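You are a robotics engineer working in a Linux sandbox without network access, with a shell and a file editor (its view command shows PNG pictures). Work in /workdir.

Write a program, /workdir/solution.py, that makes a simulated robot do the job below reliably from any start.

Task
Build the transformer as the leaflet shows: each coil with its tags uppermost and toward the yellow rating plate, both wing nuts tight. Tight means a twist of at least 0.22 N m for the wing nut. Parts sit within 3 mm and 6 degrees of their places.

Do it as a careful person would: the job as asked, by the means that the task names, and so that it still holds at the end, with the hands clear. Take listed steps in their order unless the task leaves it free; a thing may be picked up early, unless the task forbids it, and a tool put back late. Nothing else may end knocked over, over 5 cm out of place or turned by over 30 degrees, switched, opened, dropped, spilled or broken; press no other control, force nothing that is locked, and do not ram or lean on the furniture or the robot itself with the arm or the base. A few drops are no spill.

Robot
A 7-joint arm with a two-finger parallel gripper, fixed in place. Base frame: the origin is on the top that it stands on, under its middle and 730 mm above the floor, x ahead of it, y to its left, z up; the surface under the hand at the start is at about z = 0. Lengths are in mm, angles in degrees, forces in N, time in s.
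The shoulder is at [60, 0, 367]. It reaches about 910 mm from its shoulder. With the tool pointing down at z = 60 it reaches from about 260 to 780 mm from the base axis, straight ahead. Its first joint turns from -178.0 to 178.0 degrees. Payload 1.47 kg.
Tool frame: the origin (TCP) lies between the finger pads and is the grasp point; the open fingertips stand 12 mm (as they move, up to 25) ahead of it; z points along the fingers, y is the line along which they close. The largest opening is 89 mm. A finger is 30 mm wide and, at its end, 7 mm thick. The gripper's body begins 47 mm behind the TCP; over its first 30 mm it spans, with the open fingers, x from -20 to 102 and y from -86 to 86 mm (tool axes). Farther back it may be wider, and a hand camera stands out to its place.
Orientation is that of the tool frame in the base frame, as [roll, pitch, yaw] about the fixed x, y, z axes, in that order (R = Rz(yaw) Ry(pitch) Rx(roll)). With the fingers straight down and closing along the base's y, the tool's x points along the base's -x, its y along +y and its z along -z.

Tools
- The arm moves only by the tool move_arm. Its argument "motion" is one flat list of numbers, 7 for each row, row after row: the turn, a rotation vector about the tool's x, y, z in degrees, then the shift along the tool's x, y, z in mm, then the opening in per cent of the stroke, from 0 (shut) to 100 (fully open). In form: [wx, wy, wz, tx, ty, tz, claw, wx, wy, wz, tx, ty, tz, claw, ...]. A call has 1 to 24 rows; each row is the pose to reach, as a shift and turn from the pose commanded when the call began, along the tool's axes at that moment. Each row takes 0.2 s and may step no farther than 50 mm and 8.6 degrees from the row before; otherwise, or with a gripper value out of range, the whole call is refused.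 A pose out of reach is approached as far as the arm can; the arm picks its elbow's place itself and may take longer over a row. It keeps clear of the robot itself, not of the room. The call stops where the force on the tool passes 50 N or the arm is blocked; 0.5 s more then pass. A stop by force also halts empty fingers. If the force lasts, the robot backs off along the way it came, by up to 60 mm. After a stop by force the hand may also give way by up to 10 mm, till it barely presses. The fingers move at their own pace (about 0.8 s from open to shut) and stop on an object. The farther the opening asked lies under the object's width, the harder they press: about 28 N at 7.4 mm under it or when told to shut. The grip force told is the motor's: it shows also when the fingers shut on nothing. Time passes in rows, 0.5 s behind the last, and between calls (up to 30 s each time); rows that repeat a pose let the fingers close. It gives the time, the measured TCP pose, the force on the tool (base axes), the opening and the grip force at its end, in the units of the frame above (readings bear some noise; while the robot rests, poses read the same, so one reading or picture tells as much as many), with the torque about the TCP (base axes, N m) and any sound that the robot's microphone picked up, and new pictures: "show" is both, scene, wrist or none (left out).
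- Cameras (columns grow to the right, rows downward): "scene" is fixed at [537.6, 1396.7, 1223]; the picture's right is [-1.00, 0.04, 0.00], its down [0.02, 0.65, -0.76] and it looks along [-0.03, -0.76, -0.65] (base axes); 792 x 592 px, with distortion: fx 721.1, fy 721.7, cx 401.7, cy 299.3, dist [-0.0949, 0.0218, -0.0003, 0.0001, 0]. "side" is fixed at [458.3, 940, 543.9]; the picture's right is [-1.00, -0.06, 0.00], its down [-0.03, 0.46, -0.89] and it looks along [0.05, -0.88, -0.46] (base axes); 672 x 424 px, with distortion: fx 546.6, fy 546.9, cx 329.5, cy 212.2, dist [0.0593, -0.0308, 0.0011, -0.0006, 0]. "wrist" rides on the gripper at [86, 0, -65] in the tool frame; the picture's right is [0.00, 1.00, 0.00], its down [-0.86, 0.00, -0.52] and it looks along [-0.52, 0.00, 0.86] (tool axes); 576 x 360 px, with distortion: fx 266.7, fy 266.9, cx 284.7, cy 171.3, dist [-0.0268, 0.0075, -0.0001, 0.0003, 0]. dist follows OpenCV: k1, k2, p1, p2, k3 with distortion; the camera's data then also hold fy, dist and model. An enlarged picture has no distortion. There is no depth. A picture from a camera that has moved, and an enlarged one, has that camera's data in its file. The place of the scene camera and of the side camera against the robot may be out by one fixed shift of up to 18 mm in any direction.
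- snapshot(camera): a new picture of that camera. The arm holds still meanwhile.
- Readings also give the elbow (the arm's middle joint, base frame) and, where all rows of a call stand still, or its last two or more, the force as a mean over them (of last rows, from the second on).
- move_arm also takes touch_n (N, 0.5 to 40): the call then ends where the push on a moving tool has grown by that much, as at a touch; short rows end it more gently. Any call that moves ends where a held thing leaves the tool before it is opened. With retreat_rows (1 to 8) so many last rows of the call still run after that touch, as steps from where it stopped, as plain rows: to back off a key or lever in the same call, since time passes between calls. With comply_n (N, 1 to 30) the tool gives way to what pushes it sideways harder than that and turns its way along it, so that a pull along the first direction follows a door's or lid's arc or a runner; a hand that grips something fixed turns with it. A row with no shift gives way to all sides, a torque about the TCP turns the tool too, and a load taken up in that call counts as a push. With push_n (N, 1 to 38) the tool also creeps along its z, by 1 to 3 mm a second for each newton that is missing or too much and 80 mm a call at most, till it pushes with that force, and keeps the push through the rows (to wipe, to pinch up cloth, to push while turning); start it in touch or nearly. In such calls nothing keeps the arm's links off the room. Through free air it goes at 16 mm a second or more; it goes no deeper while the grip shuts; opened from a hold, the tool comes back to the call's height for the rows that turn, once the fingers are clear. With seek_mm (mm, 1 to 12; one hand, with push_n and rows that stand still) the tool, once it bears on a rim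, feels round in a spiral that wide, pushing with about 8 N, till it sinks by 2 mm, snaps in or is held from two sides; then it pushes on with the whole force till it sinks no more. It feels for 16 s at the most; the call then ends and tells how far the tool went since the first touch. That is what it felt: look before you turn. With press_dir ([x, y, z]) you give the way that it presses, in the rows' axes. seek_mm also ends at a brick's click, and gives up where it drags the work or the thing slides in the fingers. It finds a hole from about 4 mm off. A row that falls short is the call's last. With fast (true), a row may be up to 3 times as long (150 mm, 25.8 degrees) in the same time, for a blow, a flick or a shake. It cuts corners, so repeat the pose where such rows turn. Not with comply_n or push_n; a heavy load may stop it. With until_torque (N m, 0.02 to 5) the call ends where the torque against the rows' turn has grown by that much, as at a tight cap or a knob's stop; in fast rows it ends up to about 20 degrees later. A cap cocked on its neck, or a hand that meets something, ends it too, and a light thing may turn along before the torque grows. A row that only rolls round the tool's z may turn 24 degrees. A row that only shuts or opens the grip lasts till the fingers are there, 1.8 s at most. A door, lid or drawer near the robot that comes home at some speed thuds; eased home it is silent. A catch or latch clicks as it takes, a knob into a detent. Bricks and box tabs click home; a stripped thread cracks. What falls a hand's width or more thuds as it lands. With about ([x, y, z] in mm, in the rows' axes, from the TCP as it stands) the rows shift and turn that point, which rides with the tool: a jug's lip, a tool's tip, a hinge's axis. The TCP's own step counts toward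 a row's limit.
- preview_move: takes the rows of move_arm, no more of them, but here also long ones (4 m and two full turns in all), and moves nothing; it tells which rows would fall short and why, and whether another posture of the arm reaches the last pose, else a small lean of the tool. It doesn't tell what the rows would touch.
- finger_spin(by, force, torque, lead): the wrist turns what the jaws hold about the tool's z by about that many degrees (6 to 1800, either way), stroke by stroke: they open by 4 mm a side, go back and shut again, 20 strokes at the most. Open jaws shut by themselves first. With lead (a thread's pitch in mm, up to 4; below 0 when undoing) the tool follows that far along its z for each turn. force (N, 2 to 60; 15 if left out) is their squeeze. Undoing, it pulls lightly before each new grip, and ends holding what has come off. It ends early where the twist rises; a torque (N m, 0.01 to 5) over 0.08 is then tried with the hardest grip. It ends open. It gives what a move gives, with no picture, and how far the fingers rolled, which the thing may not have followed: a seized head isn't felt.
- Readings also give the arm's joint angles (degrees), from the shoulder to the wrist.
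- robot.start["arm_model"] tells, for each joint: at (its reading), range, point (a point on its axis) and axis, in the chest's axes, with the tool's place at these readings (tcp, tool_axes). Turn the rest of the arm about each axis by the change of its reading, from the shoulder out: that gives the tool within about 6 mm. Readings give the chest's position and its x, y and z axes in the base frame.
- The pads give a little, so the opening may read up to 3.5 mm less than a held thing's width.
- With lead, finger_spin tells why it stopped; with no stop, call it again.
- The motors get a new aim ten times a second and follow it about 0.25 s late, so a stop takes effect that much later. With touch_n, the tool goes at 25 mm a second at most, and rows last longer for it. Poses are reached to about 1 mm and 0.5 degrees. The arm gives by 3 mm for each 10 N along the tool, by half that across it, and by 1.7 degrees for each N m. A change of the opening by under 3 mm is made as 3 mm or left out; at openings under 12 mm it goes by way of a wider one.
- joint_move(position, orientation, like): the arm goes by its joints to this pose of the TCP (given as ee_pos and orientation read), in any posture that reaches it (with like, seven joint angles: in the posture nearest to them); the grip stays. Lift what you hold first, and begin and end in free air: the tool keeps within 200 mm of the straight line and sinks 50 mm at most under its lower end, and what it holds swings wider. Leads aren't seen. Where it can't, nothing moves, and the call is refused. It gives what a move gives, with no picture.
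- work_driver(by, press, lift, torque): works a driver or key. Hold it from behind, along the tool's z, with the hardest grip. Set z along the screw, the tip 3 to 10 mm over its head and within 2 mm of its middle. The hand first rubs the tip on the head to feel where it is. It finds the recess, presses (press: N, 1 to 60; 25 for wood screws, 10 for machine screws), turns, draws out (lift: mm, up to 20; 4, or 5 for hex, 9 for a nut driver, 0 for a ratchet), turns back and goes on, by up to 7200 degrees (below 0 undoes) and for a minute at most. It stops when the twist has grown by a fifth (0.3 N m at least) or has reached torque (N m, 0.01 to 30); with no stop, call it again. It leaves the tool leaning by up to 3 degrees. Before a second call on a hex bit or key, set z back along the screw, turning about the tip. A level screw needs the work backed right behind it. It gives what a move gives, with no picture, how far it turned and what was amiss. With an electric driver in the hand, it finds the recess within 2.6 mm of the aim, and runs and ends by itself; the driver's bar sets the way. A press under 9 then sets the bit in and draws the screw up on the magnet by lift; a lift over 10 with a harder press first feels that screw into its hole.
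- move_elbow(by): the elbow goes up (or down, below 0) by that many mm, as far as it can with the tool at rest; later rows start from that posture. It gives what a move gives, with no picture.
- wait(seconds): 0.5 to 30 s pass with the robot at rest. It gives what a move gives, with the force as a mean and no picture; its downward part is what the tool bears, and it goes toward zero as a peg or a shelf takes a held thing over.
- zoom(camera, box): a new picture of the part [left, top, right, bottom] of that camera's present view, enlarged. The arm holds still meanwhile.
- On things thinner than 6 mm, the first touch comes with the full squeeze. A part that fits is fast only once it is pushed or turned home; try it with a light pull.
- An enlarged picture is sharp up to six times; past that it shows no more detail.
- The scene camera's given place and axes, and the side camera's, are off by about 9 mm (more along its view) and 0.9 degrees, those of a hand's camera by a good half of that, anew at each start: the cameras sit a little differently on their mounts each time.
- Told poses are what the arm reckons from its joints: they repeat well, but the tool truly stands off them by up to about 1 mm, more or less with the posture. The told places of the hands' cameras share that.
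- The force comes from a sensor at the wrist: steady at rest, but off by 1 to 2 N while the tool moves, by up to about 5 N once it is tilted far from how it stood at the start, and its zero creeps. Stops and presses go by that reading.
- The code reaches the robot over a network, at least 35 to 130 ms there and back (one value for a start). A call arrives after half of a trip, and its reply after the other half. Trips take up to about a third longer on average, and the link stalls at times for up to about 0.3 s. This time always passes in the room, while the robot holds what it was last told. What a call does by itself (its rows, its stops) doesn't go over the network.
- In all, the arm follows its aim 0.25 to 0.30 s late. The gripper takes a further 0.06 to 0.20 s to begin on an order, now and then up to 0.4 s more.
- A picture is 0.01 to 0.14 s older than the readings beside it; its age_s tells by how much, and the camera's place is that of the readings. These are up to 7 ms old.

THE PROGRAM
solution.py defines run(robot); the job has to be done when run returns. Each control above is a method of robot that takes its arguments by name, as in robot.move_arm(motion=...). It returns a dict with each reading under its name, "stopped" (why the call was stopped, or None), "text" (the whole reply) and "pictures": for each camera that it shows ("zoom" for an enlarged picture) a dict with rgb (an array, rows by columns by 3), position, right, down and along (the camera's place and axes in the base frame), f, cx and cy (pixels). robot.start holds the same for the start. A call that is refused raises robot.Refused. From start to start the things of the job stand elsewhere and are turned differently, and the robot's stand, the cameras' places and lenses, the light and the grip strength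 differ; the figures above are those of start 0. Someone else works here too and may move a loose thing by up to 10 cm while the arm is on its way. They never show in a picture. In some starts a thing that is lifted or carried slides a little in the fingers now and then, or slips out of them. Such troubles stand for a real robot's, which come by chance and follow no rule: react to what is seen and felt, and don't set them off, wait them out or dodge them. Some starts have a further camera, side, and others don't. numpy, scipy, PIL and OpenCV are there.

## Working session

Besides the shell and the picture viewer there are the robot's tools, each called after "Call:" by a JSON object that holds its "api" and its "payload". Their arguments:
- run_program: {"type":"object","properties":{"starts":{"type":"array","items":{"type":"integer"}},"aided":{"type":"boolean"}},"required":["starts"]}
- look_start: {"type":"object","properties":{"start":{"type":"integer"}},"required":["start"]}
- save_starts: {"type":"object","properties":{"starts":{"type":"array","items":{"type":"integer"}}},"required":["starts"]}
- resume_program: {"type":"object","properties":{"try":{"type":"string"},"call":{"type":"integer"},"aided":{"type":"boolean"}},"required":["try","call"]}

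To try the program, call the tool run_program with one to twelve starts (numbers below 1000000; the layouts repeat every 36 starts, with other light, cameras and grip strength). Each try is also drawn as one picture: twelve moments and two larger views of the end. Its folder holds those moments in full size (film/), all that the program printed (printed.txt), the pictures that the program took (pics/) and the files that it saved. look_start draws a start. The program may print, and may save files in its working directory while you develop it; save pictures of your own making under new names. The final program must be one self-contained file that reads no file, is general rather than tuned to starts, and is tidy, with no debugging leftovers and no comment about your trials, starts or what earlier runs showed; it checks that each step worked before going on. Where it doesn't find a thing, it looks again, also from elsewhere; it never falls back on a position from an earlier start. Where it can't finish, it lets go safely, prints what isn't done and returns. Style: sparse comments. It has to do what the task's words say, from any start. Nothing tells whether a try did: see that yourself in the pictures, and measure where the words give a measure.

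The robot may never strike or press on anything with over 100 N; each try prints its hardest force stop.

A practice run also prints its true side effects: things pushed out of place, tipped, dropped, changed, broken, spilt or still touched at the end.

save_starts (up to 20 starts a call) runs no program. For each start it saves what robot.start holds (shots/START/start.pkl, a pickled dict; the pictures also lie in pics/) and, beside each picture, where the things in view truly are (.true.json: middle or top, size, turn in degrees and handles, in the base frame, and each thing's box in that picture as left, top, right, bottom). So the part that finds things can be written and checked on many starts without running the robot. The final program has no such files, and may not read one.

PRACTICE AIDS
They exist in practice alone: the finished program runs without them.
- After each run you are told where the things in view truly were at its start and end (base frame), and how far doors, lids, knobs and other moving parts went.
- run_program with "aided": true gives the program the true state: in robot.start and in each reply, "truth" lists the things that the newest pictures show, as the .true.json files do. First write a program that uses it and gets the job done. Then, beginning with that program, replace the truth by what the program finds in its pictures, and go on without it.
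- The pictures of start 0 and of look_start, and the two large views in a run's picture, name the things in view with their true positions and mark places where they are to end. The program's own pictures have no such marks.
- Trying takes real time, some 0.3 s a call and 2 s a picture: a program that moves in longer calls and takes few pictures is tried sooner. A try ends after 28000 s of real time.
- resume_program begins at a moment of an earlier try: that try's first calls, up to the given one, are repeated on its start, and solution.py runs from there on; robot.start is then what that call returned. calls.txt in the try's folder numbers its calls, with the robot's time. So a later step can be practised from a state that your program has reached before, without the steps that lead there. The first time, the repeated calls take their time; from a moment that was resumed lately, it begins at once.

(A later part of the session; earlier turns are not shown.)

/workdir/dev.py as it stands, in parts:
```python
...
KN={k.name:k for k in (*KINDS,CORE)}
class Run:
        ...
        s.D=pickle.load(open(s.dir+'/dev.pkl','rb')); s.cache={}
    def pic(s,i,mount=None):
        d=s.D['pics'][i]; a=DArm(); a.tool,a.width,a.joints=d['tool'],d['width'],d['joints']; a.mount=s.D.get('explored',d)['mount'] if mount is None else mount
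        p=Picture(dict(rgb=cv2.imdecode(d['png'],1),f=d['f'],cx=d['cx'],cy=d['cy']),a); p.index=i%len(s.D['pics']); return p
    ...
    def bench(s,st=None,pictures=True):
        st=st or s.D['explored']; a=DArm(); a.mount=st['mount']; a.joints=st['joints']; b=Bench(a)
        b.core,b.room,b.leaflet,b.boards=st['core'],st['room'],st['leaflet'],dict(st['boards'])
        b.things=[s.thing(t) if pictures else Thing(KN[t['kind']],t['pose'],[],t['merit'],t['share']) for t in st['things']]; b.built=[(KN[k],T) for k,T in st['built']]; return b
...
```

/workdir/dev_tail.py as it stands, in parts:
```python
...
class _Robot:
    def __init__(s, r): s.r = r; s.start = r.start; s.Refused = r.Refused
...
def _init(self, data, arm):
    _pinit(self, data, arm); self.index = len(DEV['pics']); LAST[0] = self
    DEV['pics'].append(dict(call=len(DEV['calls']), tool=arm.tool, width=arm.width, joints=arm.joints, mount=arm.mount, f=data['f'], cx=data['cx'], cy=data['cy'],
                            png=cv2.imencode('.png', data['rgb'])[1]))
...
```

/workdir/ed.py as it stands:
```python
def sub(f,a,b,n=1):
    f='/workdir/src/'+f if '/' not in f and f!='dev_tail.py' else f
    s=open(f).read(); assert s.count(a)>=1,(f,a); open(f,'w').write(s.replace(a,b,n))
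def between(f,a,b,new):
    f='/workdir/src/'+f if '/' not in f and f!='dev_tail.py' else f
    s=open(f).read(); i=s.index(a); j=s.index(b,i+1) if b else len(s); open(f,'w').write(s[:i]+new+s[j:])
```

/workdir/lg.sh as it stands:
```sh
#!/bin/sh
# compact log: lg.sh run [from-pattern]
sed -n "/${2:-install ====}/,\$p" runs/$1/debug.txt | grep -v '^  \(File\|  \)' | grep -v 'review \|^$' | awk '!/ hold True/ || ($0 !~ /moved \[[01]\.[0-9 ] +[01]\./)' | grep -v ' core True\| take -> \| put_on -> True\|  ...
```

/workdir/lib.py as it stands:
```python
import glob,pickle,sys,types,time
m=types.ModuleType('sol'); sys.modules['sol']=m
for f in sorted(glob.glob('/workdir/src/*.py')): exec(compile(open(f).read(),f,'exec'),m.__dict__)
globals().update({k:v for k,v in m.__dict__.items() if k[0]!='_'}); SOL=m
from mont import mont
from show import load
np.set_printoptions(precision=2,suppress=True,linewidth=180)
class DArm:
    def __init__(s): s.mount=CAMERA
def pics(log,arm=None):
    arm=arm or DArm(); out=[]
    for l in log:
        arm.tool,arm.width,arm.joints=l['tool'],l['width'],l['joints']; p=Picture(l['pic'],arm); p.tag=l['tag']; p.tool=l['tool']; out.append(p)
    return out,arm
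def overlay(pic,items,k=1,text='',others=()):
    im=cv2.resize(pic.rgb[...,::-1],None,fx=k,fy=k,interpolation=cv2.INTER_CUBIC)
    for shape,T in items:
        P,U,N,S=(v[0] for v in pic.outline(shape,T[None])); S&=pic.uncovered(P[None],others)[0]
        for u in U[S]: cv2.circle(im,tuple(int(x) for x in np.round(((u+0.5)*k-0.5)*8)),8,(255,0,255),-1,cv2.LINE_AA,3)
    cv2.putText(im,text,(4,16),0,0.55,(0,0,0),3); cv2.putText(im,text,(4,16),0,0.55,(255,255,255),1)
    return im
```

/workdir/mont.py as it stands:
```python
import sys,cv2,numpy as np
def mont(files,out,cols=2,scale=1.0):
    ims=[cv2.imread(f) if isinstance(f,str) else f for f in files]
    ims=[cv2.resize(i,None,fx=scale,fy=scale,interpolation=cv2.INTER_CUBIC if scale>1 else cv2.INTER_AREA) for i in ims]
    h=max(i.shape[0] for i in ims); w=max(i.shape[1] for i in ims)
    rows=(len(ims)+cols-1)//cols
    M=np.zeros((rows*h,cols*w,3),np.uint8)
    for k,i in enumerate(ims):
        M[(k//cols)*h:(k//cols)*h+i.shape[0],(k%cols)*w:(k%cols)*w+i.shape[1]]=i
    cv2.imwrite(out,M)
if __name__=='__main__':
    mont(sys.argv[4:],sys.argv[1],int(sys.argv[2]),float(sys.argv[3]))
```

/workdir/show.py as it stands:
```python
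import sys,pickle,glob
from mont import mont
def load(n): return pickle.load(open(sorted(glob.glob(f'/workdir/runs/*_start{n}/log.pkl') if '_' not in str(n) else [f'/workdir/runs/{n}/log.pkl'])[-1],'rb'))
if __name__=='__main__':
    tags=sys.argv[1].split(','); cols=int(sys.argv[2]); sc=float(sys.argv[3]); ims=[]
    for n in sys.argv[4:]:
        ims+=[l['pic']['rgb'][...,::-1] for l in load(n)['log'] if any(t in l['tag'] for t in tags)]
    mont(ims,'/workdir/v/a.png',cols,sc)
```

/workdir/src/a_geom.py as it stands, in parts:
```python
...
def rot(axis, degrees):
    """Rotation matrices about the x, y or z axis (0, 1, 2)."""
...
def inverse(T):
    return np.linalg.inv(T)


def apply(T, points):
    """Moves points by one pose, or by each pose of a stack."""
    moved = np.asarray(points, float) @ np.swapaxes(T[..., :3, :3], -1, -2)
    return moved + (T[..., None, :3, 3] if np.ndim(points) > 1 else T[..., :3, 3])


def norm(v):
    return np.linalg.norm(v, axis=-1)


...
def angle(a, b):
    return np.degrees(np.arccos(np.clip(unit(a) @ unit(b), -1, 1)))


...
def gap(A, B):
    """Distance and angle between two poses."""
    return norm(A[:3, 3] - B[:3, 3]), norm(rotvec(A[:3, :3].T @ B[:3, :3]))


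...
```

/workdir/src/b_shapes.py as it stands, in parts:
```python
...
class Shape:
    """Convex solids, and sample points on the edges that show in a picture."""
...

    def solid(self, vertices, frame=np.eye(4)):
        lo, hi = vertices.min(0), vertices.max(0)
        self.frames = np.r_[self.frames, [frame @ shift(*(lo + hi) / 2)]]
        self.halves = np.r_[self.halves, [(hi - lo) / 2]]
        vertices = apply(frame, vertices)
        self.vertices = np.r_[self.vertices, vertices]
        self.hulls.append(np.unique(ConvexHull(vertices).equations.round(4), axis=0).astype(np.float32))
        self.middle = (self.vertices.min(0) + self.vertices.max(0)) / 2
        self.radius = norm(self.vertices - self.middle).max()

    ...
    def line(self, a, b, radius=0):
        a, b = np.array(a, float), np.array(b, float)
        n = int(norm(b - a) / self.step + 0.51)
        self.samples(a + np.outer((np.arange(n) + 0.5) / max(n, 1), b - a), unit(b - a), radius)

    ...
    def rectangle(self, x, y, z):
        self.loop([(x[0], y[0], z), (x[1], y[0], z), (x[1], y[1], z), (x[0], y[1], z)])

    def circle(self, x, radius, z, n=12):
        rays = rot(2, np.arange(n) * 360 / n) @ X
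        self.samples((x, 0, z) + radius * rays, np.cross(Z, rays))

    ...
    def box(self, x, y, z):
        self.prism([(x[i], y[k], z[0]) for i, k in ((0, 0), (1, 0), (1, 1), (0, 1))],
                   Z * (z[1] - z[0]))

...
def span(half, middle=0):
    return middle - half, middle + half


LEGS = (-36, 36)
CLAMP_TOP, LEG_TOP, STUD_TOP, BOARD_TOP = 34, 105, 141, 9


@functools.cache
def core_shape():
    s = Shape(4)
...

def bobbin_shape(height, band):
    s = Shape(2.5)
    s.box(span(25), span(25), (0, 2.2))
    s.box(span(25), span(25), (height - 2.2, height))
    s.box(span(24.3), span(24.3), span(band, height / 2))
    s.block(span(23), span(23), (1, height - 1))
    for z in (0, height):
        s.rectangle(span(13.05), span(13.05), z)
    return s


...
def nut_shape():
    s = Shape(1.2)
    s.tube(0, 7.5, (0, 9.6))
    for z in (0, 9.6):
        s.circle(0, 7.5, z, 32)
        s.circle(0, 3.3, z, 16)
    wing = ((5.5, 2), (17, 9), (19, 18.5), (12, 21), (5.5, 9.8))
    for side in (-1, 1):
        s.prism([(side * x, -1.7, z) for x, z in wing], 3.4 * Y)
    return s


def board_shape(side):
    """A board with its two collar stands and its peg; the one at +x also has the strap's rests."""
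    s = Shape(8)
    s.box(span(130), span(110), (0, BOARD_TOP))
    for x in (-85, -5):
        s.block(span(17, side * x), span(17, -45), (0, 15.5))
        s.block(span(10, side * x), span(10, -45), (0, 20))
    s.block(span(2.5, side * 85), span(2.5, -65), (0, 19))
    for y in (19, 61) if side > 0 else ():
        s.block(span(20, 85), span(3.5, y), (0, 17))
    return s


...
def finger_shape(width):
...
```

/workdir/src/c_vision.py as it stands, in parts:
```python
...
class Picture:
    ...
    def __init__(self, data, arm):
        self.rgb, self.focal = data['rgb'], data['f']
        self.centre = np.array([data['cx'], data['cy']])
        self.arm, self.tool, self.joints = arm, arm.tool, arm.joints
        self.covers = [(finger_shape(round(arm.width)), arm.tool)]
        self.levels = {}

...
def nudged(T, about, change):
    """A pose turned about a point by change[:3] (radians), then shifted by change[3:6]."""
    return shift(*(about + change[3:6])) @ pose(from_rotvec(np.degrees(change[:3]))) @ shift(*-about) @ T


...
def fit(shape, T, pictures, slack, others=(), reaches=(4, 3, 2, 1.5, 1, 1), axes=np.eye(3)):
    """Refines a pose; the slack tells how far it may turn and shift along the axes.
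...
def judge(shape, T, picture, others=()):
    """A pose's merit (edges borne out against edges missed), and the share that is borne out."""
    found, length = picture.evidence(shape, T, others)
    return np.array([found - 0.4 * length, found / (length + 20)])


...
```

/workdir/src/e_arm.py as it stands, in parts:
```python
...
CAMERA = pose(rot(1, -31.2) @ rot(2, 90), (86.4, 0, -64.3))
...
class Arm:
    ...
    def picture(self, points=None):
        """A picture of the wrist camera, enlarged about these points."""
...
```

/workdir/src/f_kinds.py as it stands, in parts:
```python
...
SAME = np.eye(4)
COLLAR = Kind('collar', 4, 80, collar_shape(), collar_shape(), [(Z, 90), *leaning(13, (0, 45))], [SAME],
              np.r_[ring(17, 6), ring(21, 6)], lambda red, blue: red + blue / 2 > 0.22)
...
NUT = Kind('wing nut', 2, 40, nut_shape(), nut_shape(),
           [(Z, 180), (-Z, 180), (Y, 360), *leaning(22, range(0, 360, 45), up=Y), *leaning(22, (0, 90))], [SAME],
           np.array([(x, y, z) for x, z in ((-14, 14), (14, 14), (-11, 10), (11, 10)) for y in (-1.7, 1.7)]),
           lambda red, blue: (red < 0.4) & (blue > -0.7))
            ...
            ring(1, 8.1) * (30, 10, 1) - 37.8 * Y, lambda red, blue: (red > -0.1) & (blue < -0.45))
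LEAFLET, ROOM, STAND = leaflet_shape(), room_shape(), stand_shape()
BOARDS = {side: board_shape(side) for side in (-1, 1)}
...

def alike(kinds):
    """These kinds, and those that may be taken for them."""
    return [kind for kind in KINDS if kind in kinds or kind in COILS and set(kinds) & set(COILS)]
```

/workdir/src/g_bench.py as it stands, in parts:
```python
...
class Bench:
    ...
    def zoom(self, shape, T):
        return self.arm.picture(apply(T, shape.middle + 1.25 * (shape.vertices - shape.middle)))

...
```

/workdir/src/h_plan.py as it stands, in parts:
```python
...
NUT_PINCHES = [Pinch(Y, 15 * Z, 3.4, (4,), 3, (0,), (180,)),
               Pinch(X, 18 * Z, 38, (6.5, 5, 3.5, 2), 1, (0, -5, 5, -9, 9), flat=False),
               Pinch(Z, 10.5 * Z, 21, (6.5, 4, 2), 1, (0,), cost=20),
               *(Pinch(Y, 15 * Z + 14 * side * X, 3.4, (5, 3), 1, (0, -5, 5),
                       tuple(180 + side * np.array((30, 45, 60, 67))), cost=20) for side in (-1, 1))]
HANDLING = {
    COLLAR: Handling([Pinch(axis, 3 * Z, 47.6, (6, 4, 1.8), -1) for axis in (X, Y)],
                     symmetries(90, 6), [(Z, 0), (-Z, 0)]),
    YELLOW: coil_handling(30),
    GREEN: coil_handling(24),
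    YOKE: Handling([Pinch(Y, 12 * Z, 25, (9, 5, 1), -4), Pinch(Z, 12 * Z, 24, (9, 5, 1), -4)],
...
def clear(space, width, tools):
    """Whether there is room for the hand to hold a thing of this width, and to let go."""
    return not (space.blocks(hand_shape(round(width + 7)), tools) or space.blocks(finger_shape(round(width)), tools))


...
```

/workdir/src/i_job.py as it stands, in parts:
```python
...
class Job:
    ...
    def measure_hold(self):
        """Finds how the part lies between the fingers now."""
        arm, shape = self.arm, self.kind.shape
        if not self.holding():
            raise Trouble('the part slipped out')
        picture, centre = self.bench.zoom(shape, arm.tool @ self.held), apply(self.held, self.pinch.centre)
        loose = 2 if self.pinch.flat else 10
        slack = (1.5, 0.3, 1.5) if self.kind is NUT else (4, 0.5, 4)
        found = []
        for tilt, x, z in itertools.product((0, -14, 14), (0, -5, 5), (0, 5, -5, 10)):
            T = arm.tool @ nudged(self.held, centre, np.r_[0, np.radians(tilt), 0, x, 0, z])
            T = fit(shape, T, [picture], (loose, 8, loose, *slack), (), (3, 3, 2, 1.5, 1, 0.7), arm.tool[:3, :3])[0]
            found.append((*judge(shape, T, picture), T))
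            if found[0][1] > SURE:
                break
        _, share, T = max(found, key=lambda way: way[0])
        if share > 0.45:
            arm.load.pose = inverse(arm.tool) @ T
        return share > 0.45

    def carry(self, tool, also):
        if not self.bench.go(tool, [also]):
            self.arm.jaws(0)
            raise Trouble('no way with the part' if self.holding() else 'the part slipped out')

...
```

Call:
{"api": "run_program", "payload": {"starts": [3,11], "aided": true}}

```text
start 3: the program ran to its end; ended at 1852 s after 1656 calls; force stops 0; side effects: none; picture: runs/018_start3/film.png
truly, at the start (base frame, mm): fibre collar middle [420.0, 61.0, 19.0], turned -127.0 degrees; fibre collar middle [469.0, 124.0, 19.0], turned -127.0 degrees; yellow coil middle [500.0, 29.0, 24.0], turned -91.0 degrees; green coil middle [595.0, 75.0, 21.0], turned 58.0 degrees; fibre collar middle [159.0, -180.0, 19.0], turned -135.0 degrees; fibre collar middle [103.0, -237.0, 19.0], turned -135.0 degrees; yellow coil middle [39.0, -437.0, 15.0], turned 27.0 degrees; green coil middle [173.0, -307.0, 21.0], turned -135.0 degrees; laminated yoke middle [578.0, 196.0, 21.0], turned 59.0 degrees; clamp strap middle [99.0, -361.0, 20.0], turned -45.0 degrees; wing nut middle [393.0, 151.0, 8.0], turned -59.0 degrees; wing nut middle [25.0, -286.0, 20.0], turned -135.0 degrees; yoke board middle [131.0, -272.0, 10.0], turned -135.0 degrees; transformer leaflet middle [387.0, -365.0, 133.0], turned -141.0 degrees; transformer core middle [304.0, -92.0, 70.0], turned -135.0 degrees
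truly, at the end (base frame, mm): fibre collar middle [330.0, -66.0, 39.0], turned -46.0 degrees; fibre collar middle [279.0, -118.0, 39.0], turned -134.0 degrees; yellow coil middle [326.0, -63.0, 57.0], turned -136.0 degrees; green coil middle [390.0, 269.0, 12.0], turned -60.0 degrees; fibre collar middle [330.0, -77.0, 103.0], turned 142.0 degrees; fibre collar middle [279.0, -118.0, 75.0], turned -135.0 degrees; yellow coil middle [275.0, -113.0, 57.0], turned -135.0 degrees; green coil middle [195.0, -356.0, 21.0], turned -165.0 degrees; laminated yoke middle [578.0, 196.0, 21.0], turned 59.0 degrees; clamp strap middle [99.0, -361.0, 20.0], turned -45.0 degrees; wing nut middle [393.0, 151.0, 8.0], turned -59.0 degrees; wing nut middle [25.0, -286.0, 20.0], turned -135.0 degrees; coil board middle [508.0, 101.0, 10.0], turned -127.0 degrees; transformer core middle [304.0, -92.0, 70.0], turned -135.0 degrees
explored t=85 pics=41 things=12 boards=2 leaflet=True
TROUBLE put_on the part slipped out
TROUBLE take the part slipped out
 f(self, *a, **k)
             ~^^^^^^^^^^^^^^^
  File "solution.py", line 1921, in install
    raise GiveUp(f'the {seat.kind.name} would not go on')
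<run_path>.GiveUp: the green coil would not go on

t=1852 real=3346 cpu=237 calls=1656

start 11: the program ran to its end; ended at 533 s after 378 calls; force stops 0; side effects: tr nut is still touched; picture: runs/018_start11/film.png
truly, at the start (base frame, mm): fibre collar middle [463.0, 124.0, 19.0], turned -135.0 degrees; fibre collar middle [520.0, 180.0, 19.0], turned -135.0 degrees; yellow coil middle [717.0, 205.0, 20.0], turned 85.0 degrees; green coil middle [590.0, 110.0, 21.0], turned -135.0 degrees; fibre collar middle [239.0, -118.0, 19.0], turned -142.0 degrees; fibre collar middle [176.0, -167.0, 19.0], turned -142.0 degrees; yellow coil middle [301.0, -196.0, 24.0], turned -142.0 degrees; green coil middle [237.0, -245.0, 21.0], turned -142.0 degrees; laminated yoke middle [645.0, 153.0, 21.0], turned -45.0 degrees; clamp strap middle [158.0, -289.0, 20.0], turned -52.0 degrees; wing nut middle [582.0, 354.0, 8.0], turned 101.0 degrees; wing nut middle [93.0, -206.0, 20.0], turned -142.0 degrees; transformer leaflet middle [531.0, -245.0, 133.0], turned -136.0 degrees; transformer core middle [375.0, -21.0, 70.0], turned -135.0 degrees; yoke board middle [200.0, -205.0, 10.0], turned -142.0 degrees; coil board middle [555.0, 152.0, 10.0], turned -135.0 degrees
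truly, at the end (base frame, mm): fibre collar middle [400.0, 4.0, 39.0], turned -46.0 degrees; fibre collar middle [349.0, -47.0, 39.0], turned -135.0 degrees; yellow coil middle [345.0, -43.0, 57.0], turned -136.0 degrees; green coil middle [396.0, 8.0, 90.0], turned -136.0 degrees; fibre collar middle [349.0, -46.0, 75.0], turned -136.0 degrees; fibre collar middle [400.0, 4.0, 75.0], turned -45.0 degrees; yellow coil middle [396.0, 8.0, 57.0], turned -133.0 degrees; green coil middle [345.0, -43.0, 90.0], turned -135.0 degrees; laminated yoke middle [375.0, -21.0, 117.0], turned 45.0 degrees; clamp strap middle [375.0, -21.0, 131.0], turned -135.0 degrees; wing nut middle [582.0, 354.0, 8.0], turned 101.0 degrees; wing nut middle [388.0, 306.0, 64.0], turned -30.0 degrees; coil board middle [555.0, 152.0, 10.0], turned -135.0 degrees; transformer core middle [375.0, -21.0, 70.0], turned -135.0 degrees
explored t=91 pics=42 things=12 boards=2 leaflet=True
TROUBLE put_on the part slipped out
TROUBLE set_down no place to put the part down
TROUBLE set_down no place to put the part down
TROUBLE set_down no place to put the part down
TROUBLE set_down no place to put the part down
TROUBLE set_down no place to put the part down
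TROUBLE set_down no place to put the part down
TROUBLE set_down no place to put the part down
TROUBLE set_down no place to put the part down
TROUBLE set_down no place to put the part down
TROUBLE set_down no place to put the part down
TROUBLE set_down no place to put the part down
TROUBLE set_down no place to put the part down
TROUBLE set_down no place to put the part down
TROUBLE set_down no place to put the part down
 = f(self, *a, **k)
             ~^^^^^^^^^^^^^^^
  File "solution.py", line 1921, in install
    raise GiveUp(f'the {seat.kind.name} would not go on')
<run_path>.GiveUp: the wing nut would not go on

t=532 real=901 cpu=133 calls=378
```

```bash
cd /workdir; ./lg.sh 018_start11 'install ======== green coil 36' | head -42; ./lg.sh 018_start3 'install ======== collar 36 72' | head -30
```

```text
[274 395s] install ======== green coil 36 78
[274 395s] choose -> green coil [ 237.8 -245.    21.5] tilt 1 yaw -142 m231 s0.83 p[28, 37] cost 3 X lean 0 tcp [ 241.2 -249.3   34. ] open 64 slant 0
[278 400s] add green coil [ 237.  -245.4   21.3] tilt 1 yaw -142 m229 s0.83 p[28, 37, 117]
[288 414s] hold True held [-2.3 -0.  26. ] rot [ 0.2 -2.6  0.5] w 49.9 moved [2.9 2.6] s0.57 p121
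[290 414s] hold True held [-4.3 -0.3 29.4] rot [-0.1 -1.4 -0. ] w 49.9 moved [3.9 1.4] s0.66 p123
[292 414s] hold True held [-0.9  0.  27.1] rot [-0.   0.   0.1] w 49.9 moved [4.  1.5] s0.74 p125
[299 422s] slide_on slide 5 lean 0 off [  0.3  -0.3 108.8]
[304 430s] check_seated -> [-0.3  0.   0.5] [ 0.5 -0.   0.5] m241 s0.85 p131
[304 430s] install ======== yoke 0 105
[304 430s] choose -> yoke [645.3 152.4  20.5] tilt 1 yaw 135 m253 s0.89 p[9, 18] cost 1 Y lean 0 tcp [645.3 152.4  36.4] open 39 slant 0
[307 436s] add yoke [644.7 152.8  21.3] tilt 0 yaw 135 m219 s0.86 p[9, 18, 132]
[322 450s] slide_on slide 0 lean 0 off [ -0.2   0.3 144.8]
[323 453s]   stop: move_arm stopped in row 9: the force on the tool changed by as much as was aske  [-0.1 -0.4 -4. ]
[323 453s] lower -> short 3.1 z 166.6 F [-0.1 -0.4 -4. ]
[329 461s] check_seated -> [-0.1  0.3 -0.1] [1.1 0.8 0.2] m112 s0.82 p140
[329 461s] install ======== strap 0 129
[329 461s] choose -> strap [ 157.9 -288.7   20.1] tilt 1 yaw 128 m201 s0.89 p[34, 41] cost 15 Y lean 0 tcp [ 157.9 -288.7   43.4] open 44 slant 0
[333 468s] add strap [ 158.  -289.5   19.7] tilt 0 yaw 128 m195 s0.90 p[34, 41, 141]
[348 485s] slide_on slide 0 lean 1 off [  0.2  -0.5 143.4]
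[353 491s] check_seated -> [ 0.2 -0.2 -0.7] [ 0.1  0.2 -0. ] m116 s0.84 p149
[353 491s] install ======== wing nut -36 133.5
[353 491s] choose -> wing nut [  93.1 -205.8   19.4] tilt 0 yaw 38 m86 s0.80 p[30, 39] cost 25 Y lean 0 tcp [  93.1 -205.8   44.4] open 29 slant 0
[359 504s] add wing nut [  92.7 -207.2   19.6] tilt 1 yaw 38 m68 s0.73 p[30, 39, 150]
[366 513s] hold True held [ 3.7  0.  30.8] rot [-0.1 13.   0.2] w 4.0 moved [ 6.1 12.9] s0.46 p153
[366 513s] put_on -> False
[375 527s] hold True held [11.9  0.  28.9] rot [-0.  29.3  0. ] w 4.0 moved [ 8.4 16.3] s0.50 p154
[378 532s] hold True held [15.8  0.1 21.2] rot [-0.8 -0.  -0.7] w 4.0 moved [ 8.5 19.3] s0.48 p155
[378 532s] set_down TROUBLE no place to put the part down
[378 532s] set_down TROUBLE no place to put the part down
[378 532s] set_down TROUBLE no place to put the part down
[378 532s] set_down TROUBLE no place to put the part down
[378 532s] set_down TROUBLE no place to put the part down
[378 532s] set_down TROUBLE no place to put the part down
[378 532s] set_down TROUBLE no place to put the part down
[378 532s] set_down TROUBLE no place to put the part down
[378 532s] set_down TROUBLE no place to put the part down
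[378 532s] set_down TROUBLE no place to put the part down
[378 532s] set_down TROUBLE no place to put the part down
[378 532s] set_down TROUBLE no place to put the part down
[378 532s] set_down TROUBLE no place to put the part down
[378 532s] set_down TROUBLE no place to put the part down
[378 532s] Traceback (most recent call last):
[201 288s] install ======== collar 36 72
[201 288s] choose -> collar [ 102.9 -238.2   19.3] tilt 0 yaw -45 m164 s0.83 p[30, 37] cost 27 X lean 0 tcp [ 102.9 -238.2   36.2] open 62 slant 0
[205 294s] add collar [ 102.8 -237.8   19.2] tilt 0 yaw -45 m155 s0.81 p[30, 37, 86]
[219 314s] hold True held [ 0.1  0.3 20.1] rot [-0.1  0.6  0. ] w 48.0 moved [0. 0.] s0.70 p92
[221 315s] slide_on slide 5 lean 1 off [  0.4   0.1 108.1]
[226 323s] check_seated -> [-0.6  0.3  0.9] [ 0.3  0.3 -0. ] m82 s0.71 p94
[226 323s] install ======== green coil -36 78
[226 323s] choose -> green coil [ 172.9 -308.6   21.6] tilt 1 yaw -135 m223 s0.82 p[29, 36] cost 6 X lean 0 tcp [ 176.8 -312.5   34.2] open 64 slant 0
[232 332s] add green coil [ 172.5 -307.9   21.3] tilt 0 yaw -135 m263 s0.82 p[29, 36, 95]
[240 345s]   stop: joint_move the held thing left the tool; the commanded pose is now the measured o  [ 0.8 -1.7  4.8]
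[241 346s] put_on TROUBLE the part slipped out
[242 348s] look_about (['green coil'], array([ 190.5, -355.4,  238.7]))
[243 350s] look_at -> (True, (array([ 190.5, -355.4,    0. ]), -35, 380))
[245 350s] add green coil [ 194.3 -356.7   21.3] tilt 1 yaw -165 m154 s0.78 p[100]
[245 350s] choose -> green coil [596.4  75.4  21.6] tilt 1 yaw 58 m229 s0.87 p[11, 21] cost 6 X lean 0 tcp [591.7  78.4  34.2] open 64 slant 0
[249 359s] add green coil [597.1  74.4  21.3] tilt 1 yaw 58 m226 s0.84 p[11, 21, 101]
[262 380s]   stop: move_arm stopped in row 9: the force on the tool changed by as much as was aske  [-0.1 -0.2  0.4]
[262 380s] lower -> short 2.2 z 135.2 F [-0.1 -0.2  0.4]
[267 383s] slide_on slide 8 lean 1 off [ -0.9   1.2 110.8]
[268 384s]   stop: move_arm stopped in row 4: the force on the tool changed by as much as was aske  [-1.4  0.5  2. ]
[268 384s] lower -> short 11.7 z 134.7 F [-1.4  0.5  2. ]
[270 386s]   stop: move_arm stopped in row 4: the force on the tool changed by as much as was aske  [ 0.  -0.1  1. ]
[270 386s] lower -> short 11.7 z 134.7 F [ 0.  -0.1  1. ]
[272 388s]   stop: move_arm stopped in row 4: the force on the tool changed by as much as was aske  [-0.1  0.1  0.7]
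[272 388s] lower -> short 11.7 z 134.7 F [-0.1  0.1  0.7]
[274 390s]   stop: move_arm stopped in row 4: the force on the tool changed by as much as was aske  [-0.4  0.1  0.4]
[274 390s] lower -> short 11.8 z 134.8 F [-0.4  0.1  0.4]
[276 393s]   stop: move_arm stopped in row 4: the force on the tool changed by as much as was aske  [-0.2  0.1  0.2]
[276 393s] lower -> short 11.8 z 134.8 F [-0.2  0.1  0.2]
[277 394s] slide_on -> False
```

```bash
cd /workdir && sed -n '/install ======== collar -36 72/,/install ======== collar 36 72/p' runs/018_start3/debug.txt | cut -c1-170; cat > /tmp/a.py <<'EOF'
import sys; sys.path.insert(0,'/workdir')
from dev import *
r=Run('018_start11'); ims=[]
for e in r.D['events']:
    if e[0]=='held' and e[2]>=153: p=r.pic(e[2]); ims.append(overlay(p,[(NUT.shape,p.tool@e[1]['after'])],text=str(e[2])))
ims.insert(0,overlay(r.pic(152),[]))
r=Run('018_start3'); ims+=[overlay(r.pic(i),[],text=str(i)) for i in (84,85)]
mont(ims,'v/a.png',3,0.75)
EOF
python /tmp/a.py
```

```text
[159 232s] install ======== collar -36 72
[159 232s] choose -> collar [ 159.7 -181.8   19.3] tilt 1 yaw 45 m171 s0.83 p[32, 39] cost 19 X lean 15 tcp [ 163.1 -185.3   37.5] open 62 slant 0
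[163 240s] add collar [ 160.  -180.9   19.2] tilt 0 yaw 45 m146 s0.77 p[32, 39, 77]
[163 240s] review 78
[165 243s] approach -> cost 19 X lean 15 tcp [ 163.4 -184.4   37.5] open 62 slant 0
[166 246s] lower -> short -0.1 z 37.4 F [ 0.3  0.3 -0.1]
[170 250s] hold True held [-7.5 -0.2 28.8] rot [-0.   0.6 -0.8] w 48.0 moved [ 9.9 19.2] s0.59 p80
[170 250s] take -> held [-7.5 -0.2 28.8] rot [-0.   0.6 -0.8] w 48.0
[180 265s] hold True held [-7.8 -0.  28.9] rot [-0.   0.6 -0.8] w 48.0 moved [0.4 0.7] s0.63 p81
[181 265s] core True [304.2 -92.5   0.2] -134.9 d [-0.9  0.2 -0.2] s0.68 p82
[183 270s] lower -> short -0.5 z 137.0 F [ 1.1  0.4 -0.9]
[184 270s] hold True held [-7.7 -0.1 28.8] rot [-0.   0.6 -0.8] w 48.0 moved [0.1 1.6] s0.59 p83
[185 270s] core True [304.1 -91.9  -0. ] -134.8 d [-0.1  0.7 -0.2] s0.74 p84
[187 272s] slide_on slide 2 lean 35 off [  0.1   0.3 107.9]
[188 274s] lower -> short -0.1 z 127.1 F [ 1.   0.4 -0.8]
[189 276s]   stop: move_arm stopped in row 3: the force on the tool changed by as much as was aske  [ 0.2 -0.4 -0.5]
[189 276s] lower -> short 23.9 z 126.6 F [ 0.2 -0.4 -0.5]
[191 278s]   stop: move_arm stopped in row 2: the force on the tool changed by as much as was aske  [0.6 0.  0.2]
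[191 278s] lower -> short 23.6 z 126.3 F [0.6 0.  0.2]
[193 280s]   stop: move_arm stopped in row 5: the force on the tool changed by as much as was aske  [ 1.  -0.3  0. ]
[193 280s] lower -> short 12.9 z 115.6 F [ 1.  -0.3  0. ]
[195 282s]   stop: move_arm stopped in row 3: the force on the tool changed by as much as was aske  [1.3 0.  0.3]
[195 282s] lower -> short 12.8 z 115.5 F [1.3 0.  0.3]
[197 284s]   stop: move_arm stopped in row 3: the force on the tool changed by as much as was aske  [1.6 0.7 0.5]
[197 284s] lower -> short 12.8 z 115.5 F [1.6 0.7 0.5]
[198 284s] slide_on -> True
[198 284s] put_on -> True
[201 288s] check_seated -> [-0.5 -1.5  0.9] [-0.1 -0.8 -0.8] m-31 s0.24 p85
[201 288s] install ======== collar 36 72
```

View /workdir/v/a.png

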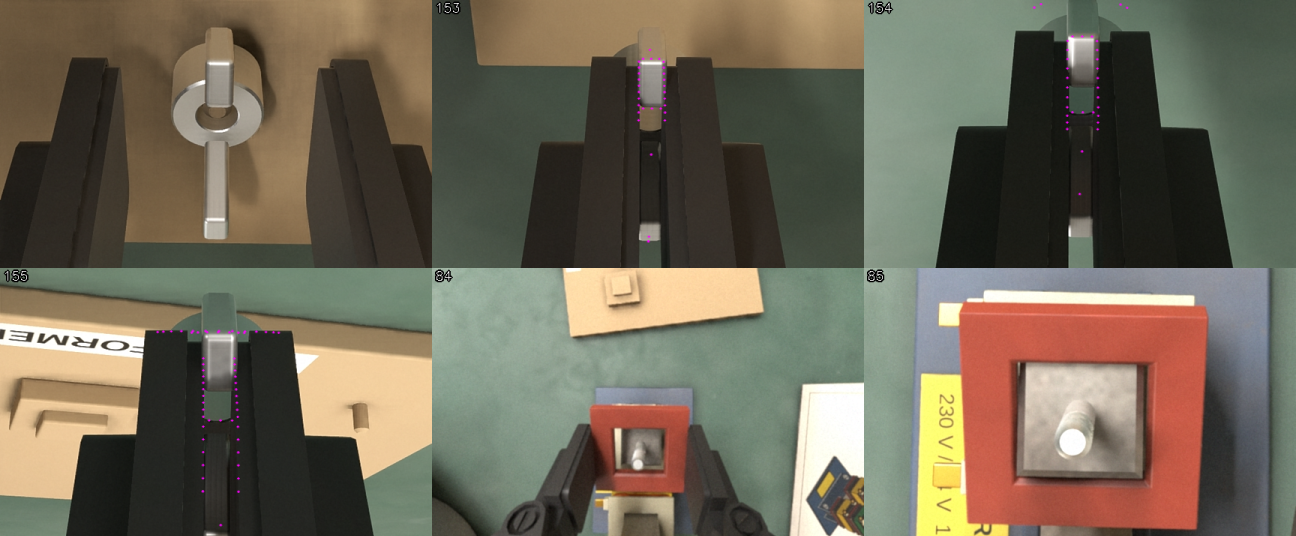

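```bash
cd /workdir && cat > /tmp/a.py <<'EOF'
import sys; sys.path.insert(0,'/workdir')
from dev import *
r=Run('018_start3')
c=r.D['calls'][r.D['pics'][80]['call']-1]; print(c[0],c[2].keys()); print(str(c[2].get('truth'))[:900])
e=[e for e in r.D['events'] if e[0]=='held' and e[2]==80][0]; p=r.pic(80)
ims=[overlay(p,[(COLLAR.shape,p.tool@e[1][k])],text=k+str(judge(COLLAR.shape,p.tool@e[1][k],p))) for k in ('before','after')]
r=Run('018_start11'); e=[e for e in r.D['events'] if e[0]=='held' and e[2]==153][0]
for i in (153,155): p=r.pic(i); ims.append(overlay(p,[(NUT.shape,p.tool@e[1]['before'])],text=str(judge(NUT.shape,p.tool@e[1]['before'],p))))
mont(ims,'v/a.png',2)
EOF
python /tmp/a.py
```

```text
zoom dict_keys(['stopped', 'text', '2.38 times; it has an f, cx and cy of its own', 'truth'])
[{'name': 'fibre collar', 'centre': [330.0, -66.0, 39.0], 'size': [48.0, 48.0, 6.0], 'yaw': -46.0, 'tilt': 0, 'foot_top_z': [36.0, 42.0]}, {'name': 'fibre collar', 'centre': [279.0, -118.0, 39.0], 'size': [48.0, 48.0, 6.0], 'yaw': -134.0, 'tilt': 0, 'foot_top_z': [36.0, 42.0]}, {'name': 'yellow coil', 'centre': [326.0, -63.0, 57.0], 'size': [50.0, 61.0, 30.0], 'yaw': -135.0, 'tilt': 0, 'foot_top_z': [42.0, 72.0]}, {'name': 'green coil', 'centre': [595.0, 75.0, 21.0], 'size': [50.0, 61.0, 24.0], 'yaw': 58.0, 'tilt': 0, 'foot_top_z': [9.0, 33.0]}, {'name': 'fibre collar', 'centre': [160.0, -180.0, 75.0], 'size': [48.0, 48.0, 6.0], 'yaw': -135.0, 'tilt': 0, 'foot_top_z': [72.0, 78.0]}, {'name': 'fibre collar', 'centre': [103.0, -237.0, 19.0], 'size': [48.0, 48.0, 6.0], 'yaw': -135.0, 'tilt': 0, 'foot_top_z': [16.0, 22.0]}, {'name': 'yellow coil', 'centre': [275.0, -113.0, 57.0], 'size': [50
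```

View /workdir/v/a.png

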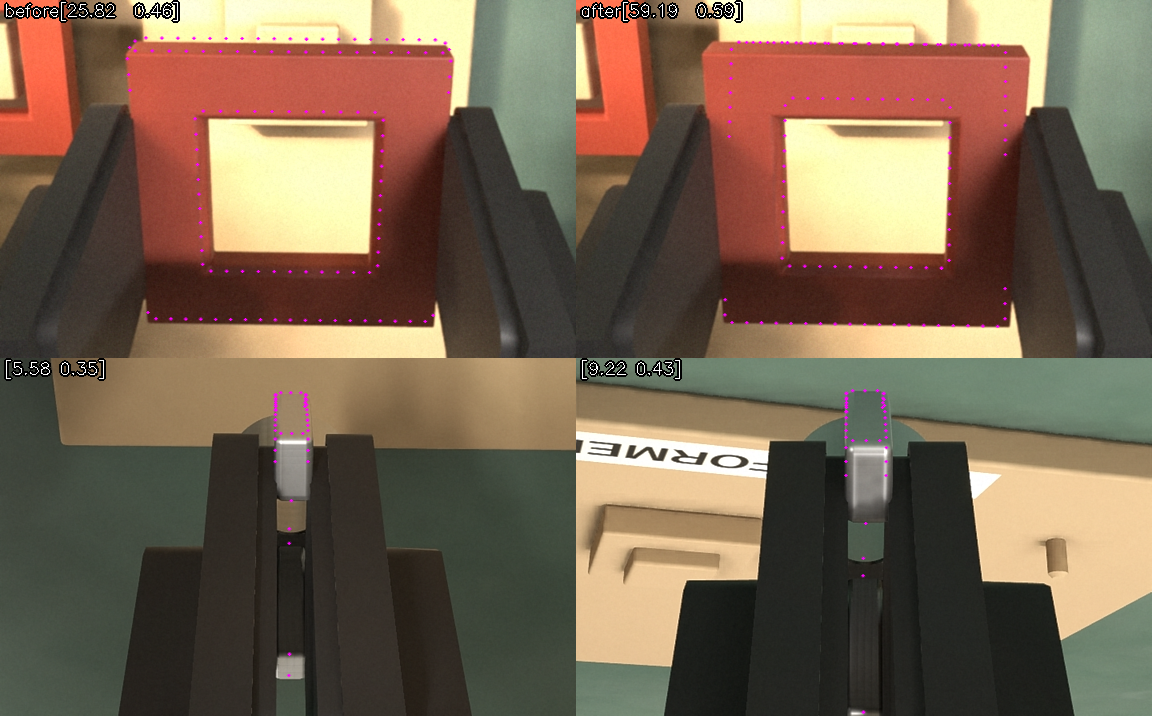

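```bash
cd /workdir && python - <<'EOF'
from ed import *
between('b_shapes.py','@functools.cache\ndef collar_shape','def bobbin_shape','''def plate_shape():
    s = Shape(2.5)
    s.box(span(23.8), span(23.8), (0, 6))
    s.rectangle(span(14.25), span(14.25), 6)
    return s


def collar_shape():
    s = plate_shape()
    s.hulls.clear()
    section = ((23.8, 0), (23.8, 6), (14.25, 6), (13, 4.75), (13, 1.25), (14.25, 0))
    for R in rot(2, range(0, 360, 90)):
        s.screen(np.array([(x, y, z) for x in span(23.8) for y, z in section]) @ R)
    for half, z in ((13, 4.75), (13, 1.25), (14.25, 0)):
        s.rectangle(span(half), span(half), z)
    return s


''')
sub('b_shapes.py','''        self.hulls.append(np.unique(ConvexHull(vertices).equations.round(4), axis=0).astype(np.float32))
''','''        self.screen(vertices)
''')
sub('b_shapes.py','''    def solid(self''','''    def screen(self, vertices):
        self.hulls.append(np.unique(ConvexHull(vertices).equations.round(4), axis=0).astype(np.float32))

    def solid(self''')
sub('b_shapes.py','''def board_shape(side)''','''def pinched_nut_shape():
    """What shows of a nut whose wings lie between the pads: the edges that run across them."""
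    s, nut = Shape(0.6), nut_shape()
    s.hulls, s.middle = nut.hulls, nut.middle
    for side, (x, z) in itertools.product((-1, 1), WING):
        s.line((side * x, -1.2, z), (side * x, 1.2, z))
    s.weight = 0.5
    for z in (0, 9.6):
        s.circle(0, 7.5, z, 78)
    s.weights *= 5
    return s


def board_shape(side)''')
sub('b_shapes.py','''    wing = ((5.5, 2), (17, 9), (19, 18.5), (12, 21), (5.5, 9.8))
''','')
sub('b_shapes.py','for x, z in wing]','for x, z in WING]')
sub('b_shapes.py','LEGS = (-36, 36)\n','LEGS = (-36, 36)\nWING = ((5.5, 2), (17, 9), (19, 18.5), (12, 21), (5.5, 9.8))\n')
sub('f_kinds.py','collar_shape(), collar_shape()','collar_shape(), plate_shape()')
sub('c_vision.py','finger_shape(round(arm.width))','finger_shape(round(arm.width) + 3 * (arm.load is not None))')
sub('f_kinds.py','''def alike(''','''def in_hand(shape, held, centre, loose, picture):
    """Where a held thing is now, and the share of its edges that bears this out.

    It may have slid down between the pads, and turned by about so many degrees.
    """
    tool, found = picture.tool, []
    down = -tool[2, :3] * (1, 0, 1)
    for tilt, slide in itertools.product((0, -2 * loose, 2 * loose), (0, 2, 4, 6, 8, 11, 14, -2)):
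        T = tool @ nudged(held, centre, np.r_[np.radians(tilt) * Y, slide * down])
        slack = (loose / 2, loose, loose / 2, loose / 2, 0.5, loose / 2)
        T = inverse(tool) @ fit(shape, T, [picture], slack, (), (2, 2, 1.5, 1, 0.7), tool[:3, :3])[0]
        merit, share = judge(shape, tool @ T, picture)
        moved, turned = apply(T @ inverse(held), centre) - centre, gap(T, held)[1]
        found.append((merit * np.exp(-0.04 * turned / loose - 0.01 * norm(moved)
                                     - 0.03 * norm(np.cross(moved, down))), share, T))
        if found[0][1] > 0.72:
            break
    _, share, T = max(found, key=lambda way: way[0])
    return T, share


def alike(''')
sub('f_kinds.py','LEAFLET, ROOM, STAND =','PINCHED_NUT = pinched_nut_shape()\nLEAFLET, ROOM, STAND =')
between('i_job.py',"        picture, centre = self.bench.zoom(shape",'    def carry','''        picture, centre = self.bench.zoom(shape, arm.tool @ self.held), apply(self.held, self.pinch.centre)
        if self.pinch is NUT_PINCHES[0]:
            T, share = in_hand(PINCHED_NUT, self.held, centre, 0.6, picture)
        else:
            T, share = in_hand(shape, self.held, centre, 4 if self.pinch.flat else 8, picture)
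        if share > 0.45:
            arm.load.pose = T
        return share > 0.45

''')
sub('lib.py','def __init__(s): s.mount=CAMERA','def __init__(s): s.mount=CAMERA; s.load=None')
sub('dev_tail.py','mount=arm.mount, f=','mount=arm.mount, load=arm.load is not None, f=') 
EOF
sed -i "s#sub('lib.py'#XX#" /dev/null; grep -n "load" lib.py | head -3
```

```text
6:from show import loadTraceback (most recent call last):
  File "<stdin>", line 81, in <module>
  File "/workdir/ed.py", line 3, in sub
    s=open(f).read(); assert s.count(a)>=1,(f,a); open(f,'w').write(s.replace(a,b,n))
      ~~~~^^^
FileNotFoundError: [Errno 2] No such file or directory: '/workdir/src/lib.py'
sed: couldn't edit /dev/null: not a regular file
```

```bash
cd /workdir && python - <<'EOF'
from ed import *
sub('./lib.py','def __init__(s): s.mount=CAMERA','def __init__(s): s.mount=CAMERA; s.load=None')
sub('dev_tail.py','mount=arm.mount, f=','mount=arm.mount, load=arm.load is not None, f=')
sub('./dev.py',"def pic(s,i,mount=None):","def pic(s,i,mount=None,load=False):")
sub('./dev.py',"a=DArm(); a.tool,a.width","a=DArm(); a.load=True if load or d.get('load') else None; a.tool,a.width")
open('dev.py','a').write('''
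TN={'collar':'fibre collar','yoke':'laminated yoke','strap':'clamp strap','core':'transformer core'}
def truth_err(r,i,kind,T):
    """error of a pose against the truth logged with picture i: middle, tilt"""
    c=r.D['calls'][r.D['pics'][i]['call']-1][2].get('truth',[]); m=apply(T,kind.shape.middle)
    c=[t for t in c if t['name']==TN.get(kind.name,kind.name)]
    if not c: return np.full(3,np.nan),np.nan
    t=min(c,key=lambda t:norm(np.array(t['centre'])-m)); tl=angle(T[:3,2],Z)
    return m-t['centre'],min(abs(tl-t['tilt']),abs(180-tl-t['tilt']))
''')
EOF
cat > /tmp/th.py <<'EOF'
import sys; sys.path.insert(0,'/workdir')
from dev import *
from collections import defaultdict
S=defaultdict(list)
for tag in sys.argv[1:]:
    r=Run(tag); last=None; n=0
    for e in r.D['events']:
        if e[0]!='held': continue
        kind=KN[e[1]['kind']]; p=r.pic(e[2],load=True); before=e[1]['before']
        if last is not None and np.allclose(before,last[0]): before=last[1]; n+=1
        else: n=0
        if n>5: last=(e[1]['after'],before); continue
        wings=kind is NUT and p.arm.width<8
        pin=[q for q in HANDLING[kind].pinches if abs(q.width-p.arm.width)<4.5 and abs((before[:3,:3]@q.axis)[1])>.8][0]
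        t0=time.time(); T,share=in_hand(PINCHED_NUT if wings else kind.shape,before,apply(before,pin.centre),0.6 if wings else 4 if pin.flat else 8,p); dt=time.time()-t0
        err,terr=truth_err(r,e[2],kind,p.tool@T); last=(e[1]['after'],T); S[kind.name].append((share,norm(err),terr,dt))
        if norm(err)>2.2 or terr>2 or share<0.62 or gap(before,T)[0]>2 or kind is NUT: print(tag,e[2],kind.name,f's{share:.2f} moved',np.array(gap(before,T)),'err',err.round(1),f'{terr:.1f} {dt:.1f}s')
for k,v in S.items(): print(k,len(v),'min',np.nanmin(v,0),'med',np.nanmedian(v,0),'max',np.nanmax(v,0))
EOF
python /tmp/th.py 014_start3 015_start3 015_start11 018_start3 018_start11
```

```text
014_start3 64 yellow coil s0.72 moved [6.22 0.98] err [0.3 0.1 0.9] 0.4 1.0s
015_start3 86 yellow coil s0.82 moved [0.55 0.33] err [-1.  -0.1  2.3] 0.2 0.1s
015_start11 80 yellow coil s0.73 moved [2.7  0.84] err [-0.5  0.1  0.2] 0.1 0.9s
018_start3 164 green coil s0.72 moved [2.22 0.15] err [0.4 0.  0.7] 0.2 1.0s
018_start3 251 green coil s0.70 moved [6.49 0.25] err [ 0.3 -0.1  0.3] 0.2 1.1s
018_start3 275 green coil s0.71 moved [2.48 0.67] err [-0.5  0.2  0.3] 0.3 1.0s
018_start11 88 collar s0.68 moved [2.74 1.8 ] err [-0.1 -0.   1. ] 0.5 0.6s
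018_start11 90 collar s0.61 moved [0.22 0.47] err [-0.2 -0.2  1. ] 0.1 0.6s
018_start11 96 collar s0.60 moved [0.07 0.03] err [ 0.4 -0.2  0.1] 0.3 0.6s
018_start11 121 green coil s0.72 moved [2.89 0.34] err [ 0.1 -0.1  0.3] 0.5 0.9s
018_start11 153 wing nut s0.47 moved [0.22 0.14] err [ 0.4 -0.7  0.8] 0.2 0.3s
018_start11 154 wing nut s0.50 moved [0.05 0.21] err [ 0.1 -0.4  0.4] 0.1 0.3s
018_start11 155 wing nut s0.58 moved [0.43 1.17] err [ 0.4 -0.5  0.1] 1.5 0.3s
collar 50 min [0.6  0.22 0.02 0.04] med [0.73 1.06 0.41 0.06] max [0.83 1.86 1.14 0.86]
yellow coil 41 min [0.65 0.47 0.01 0.06] med [0.71 0.9  0.33 0.92] max [0.84 2.47 0.59 1.31]
green coil 82 min [0.69 0.12 0.1  0.07] med [0.71 0.69 0.3  0.98] max [0.76 1.28 0.64 1.24]
yoke 3 min [0.85 0.77 0.29 0.05] med [0.86 0.83 0.3  0.05] max [0.89 0.97 0.39 0.05]
strap 3 min [0.85 0.62 0.12 0.04] med [0.85 0.72 0.33 0.05] max [0.86 1.2  0.43 0.41]
wing nut 3 min [0.47 0.54 0.15 0.29] med [0.5  0.6  0.16 0.29] max [0.58 1.12 1.52 0.3 ]
```

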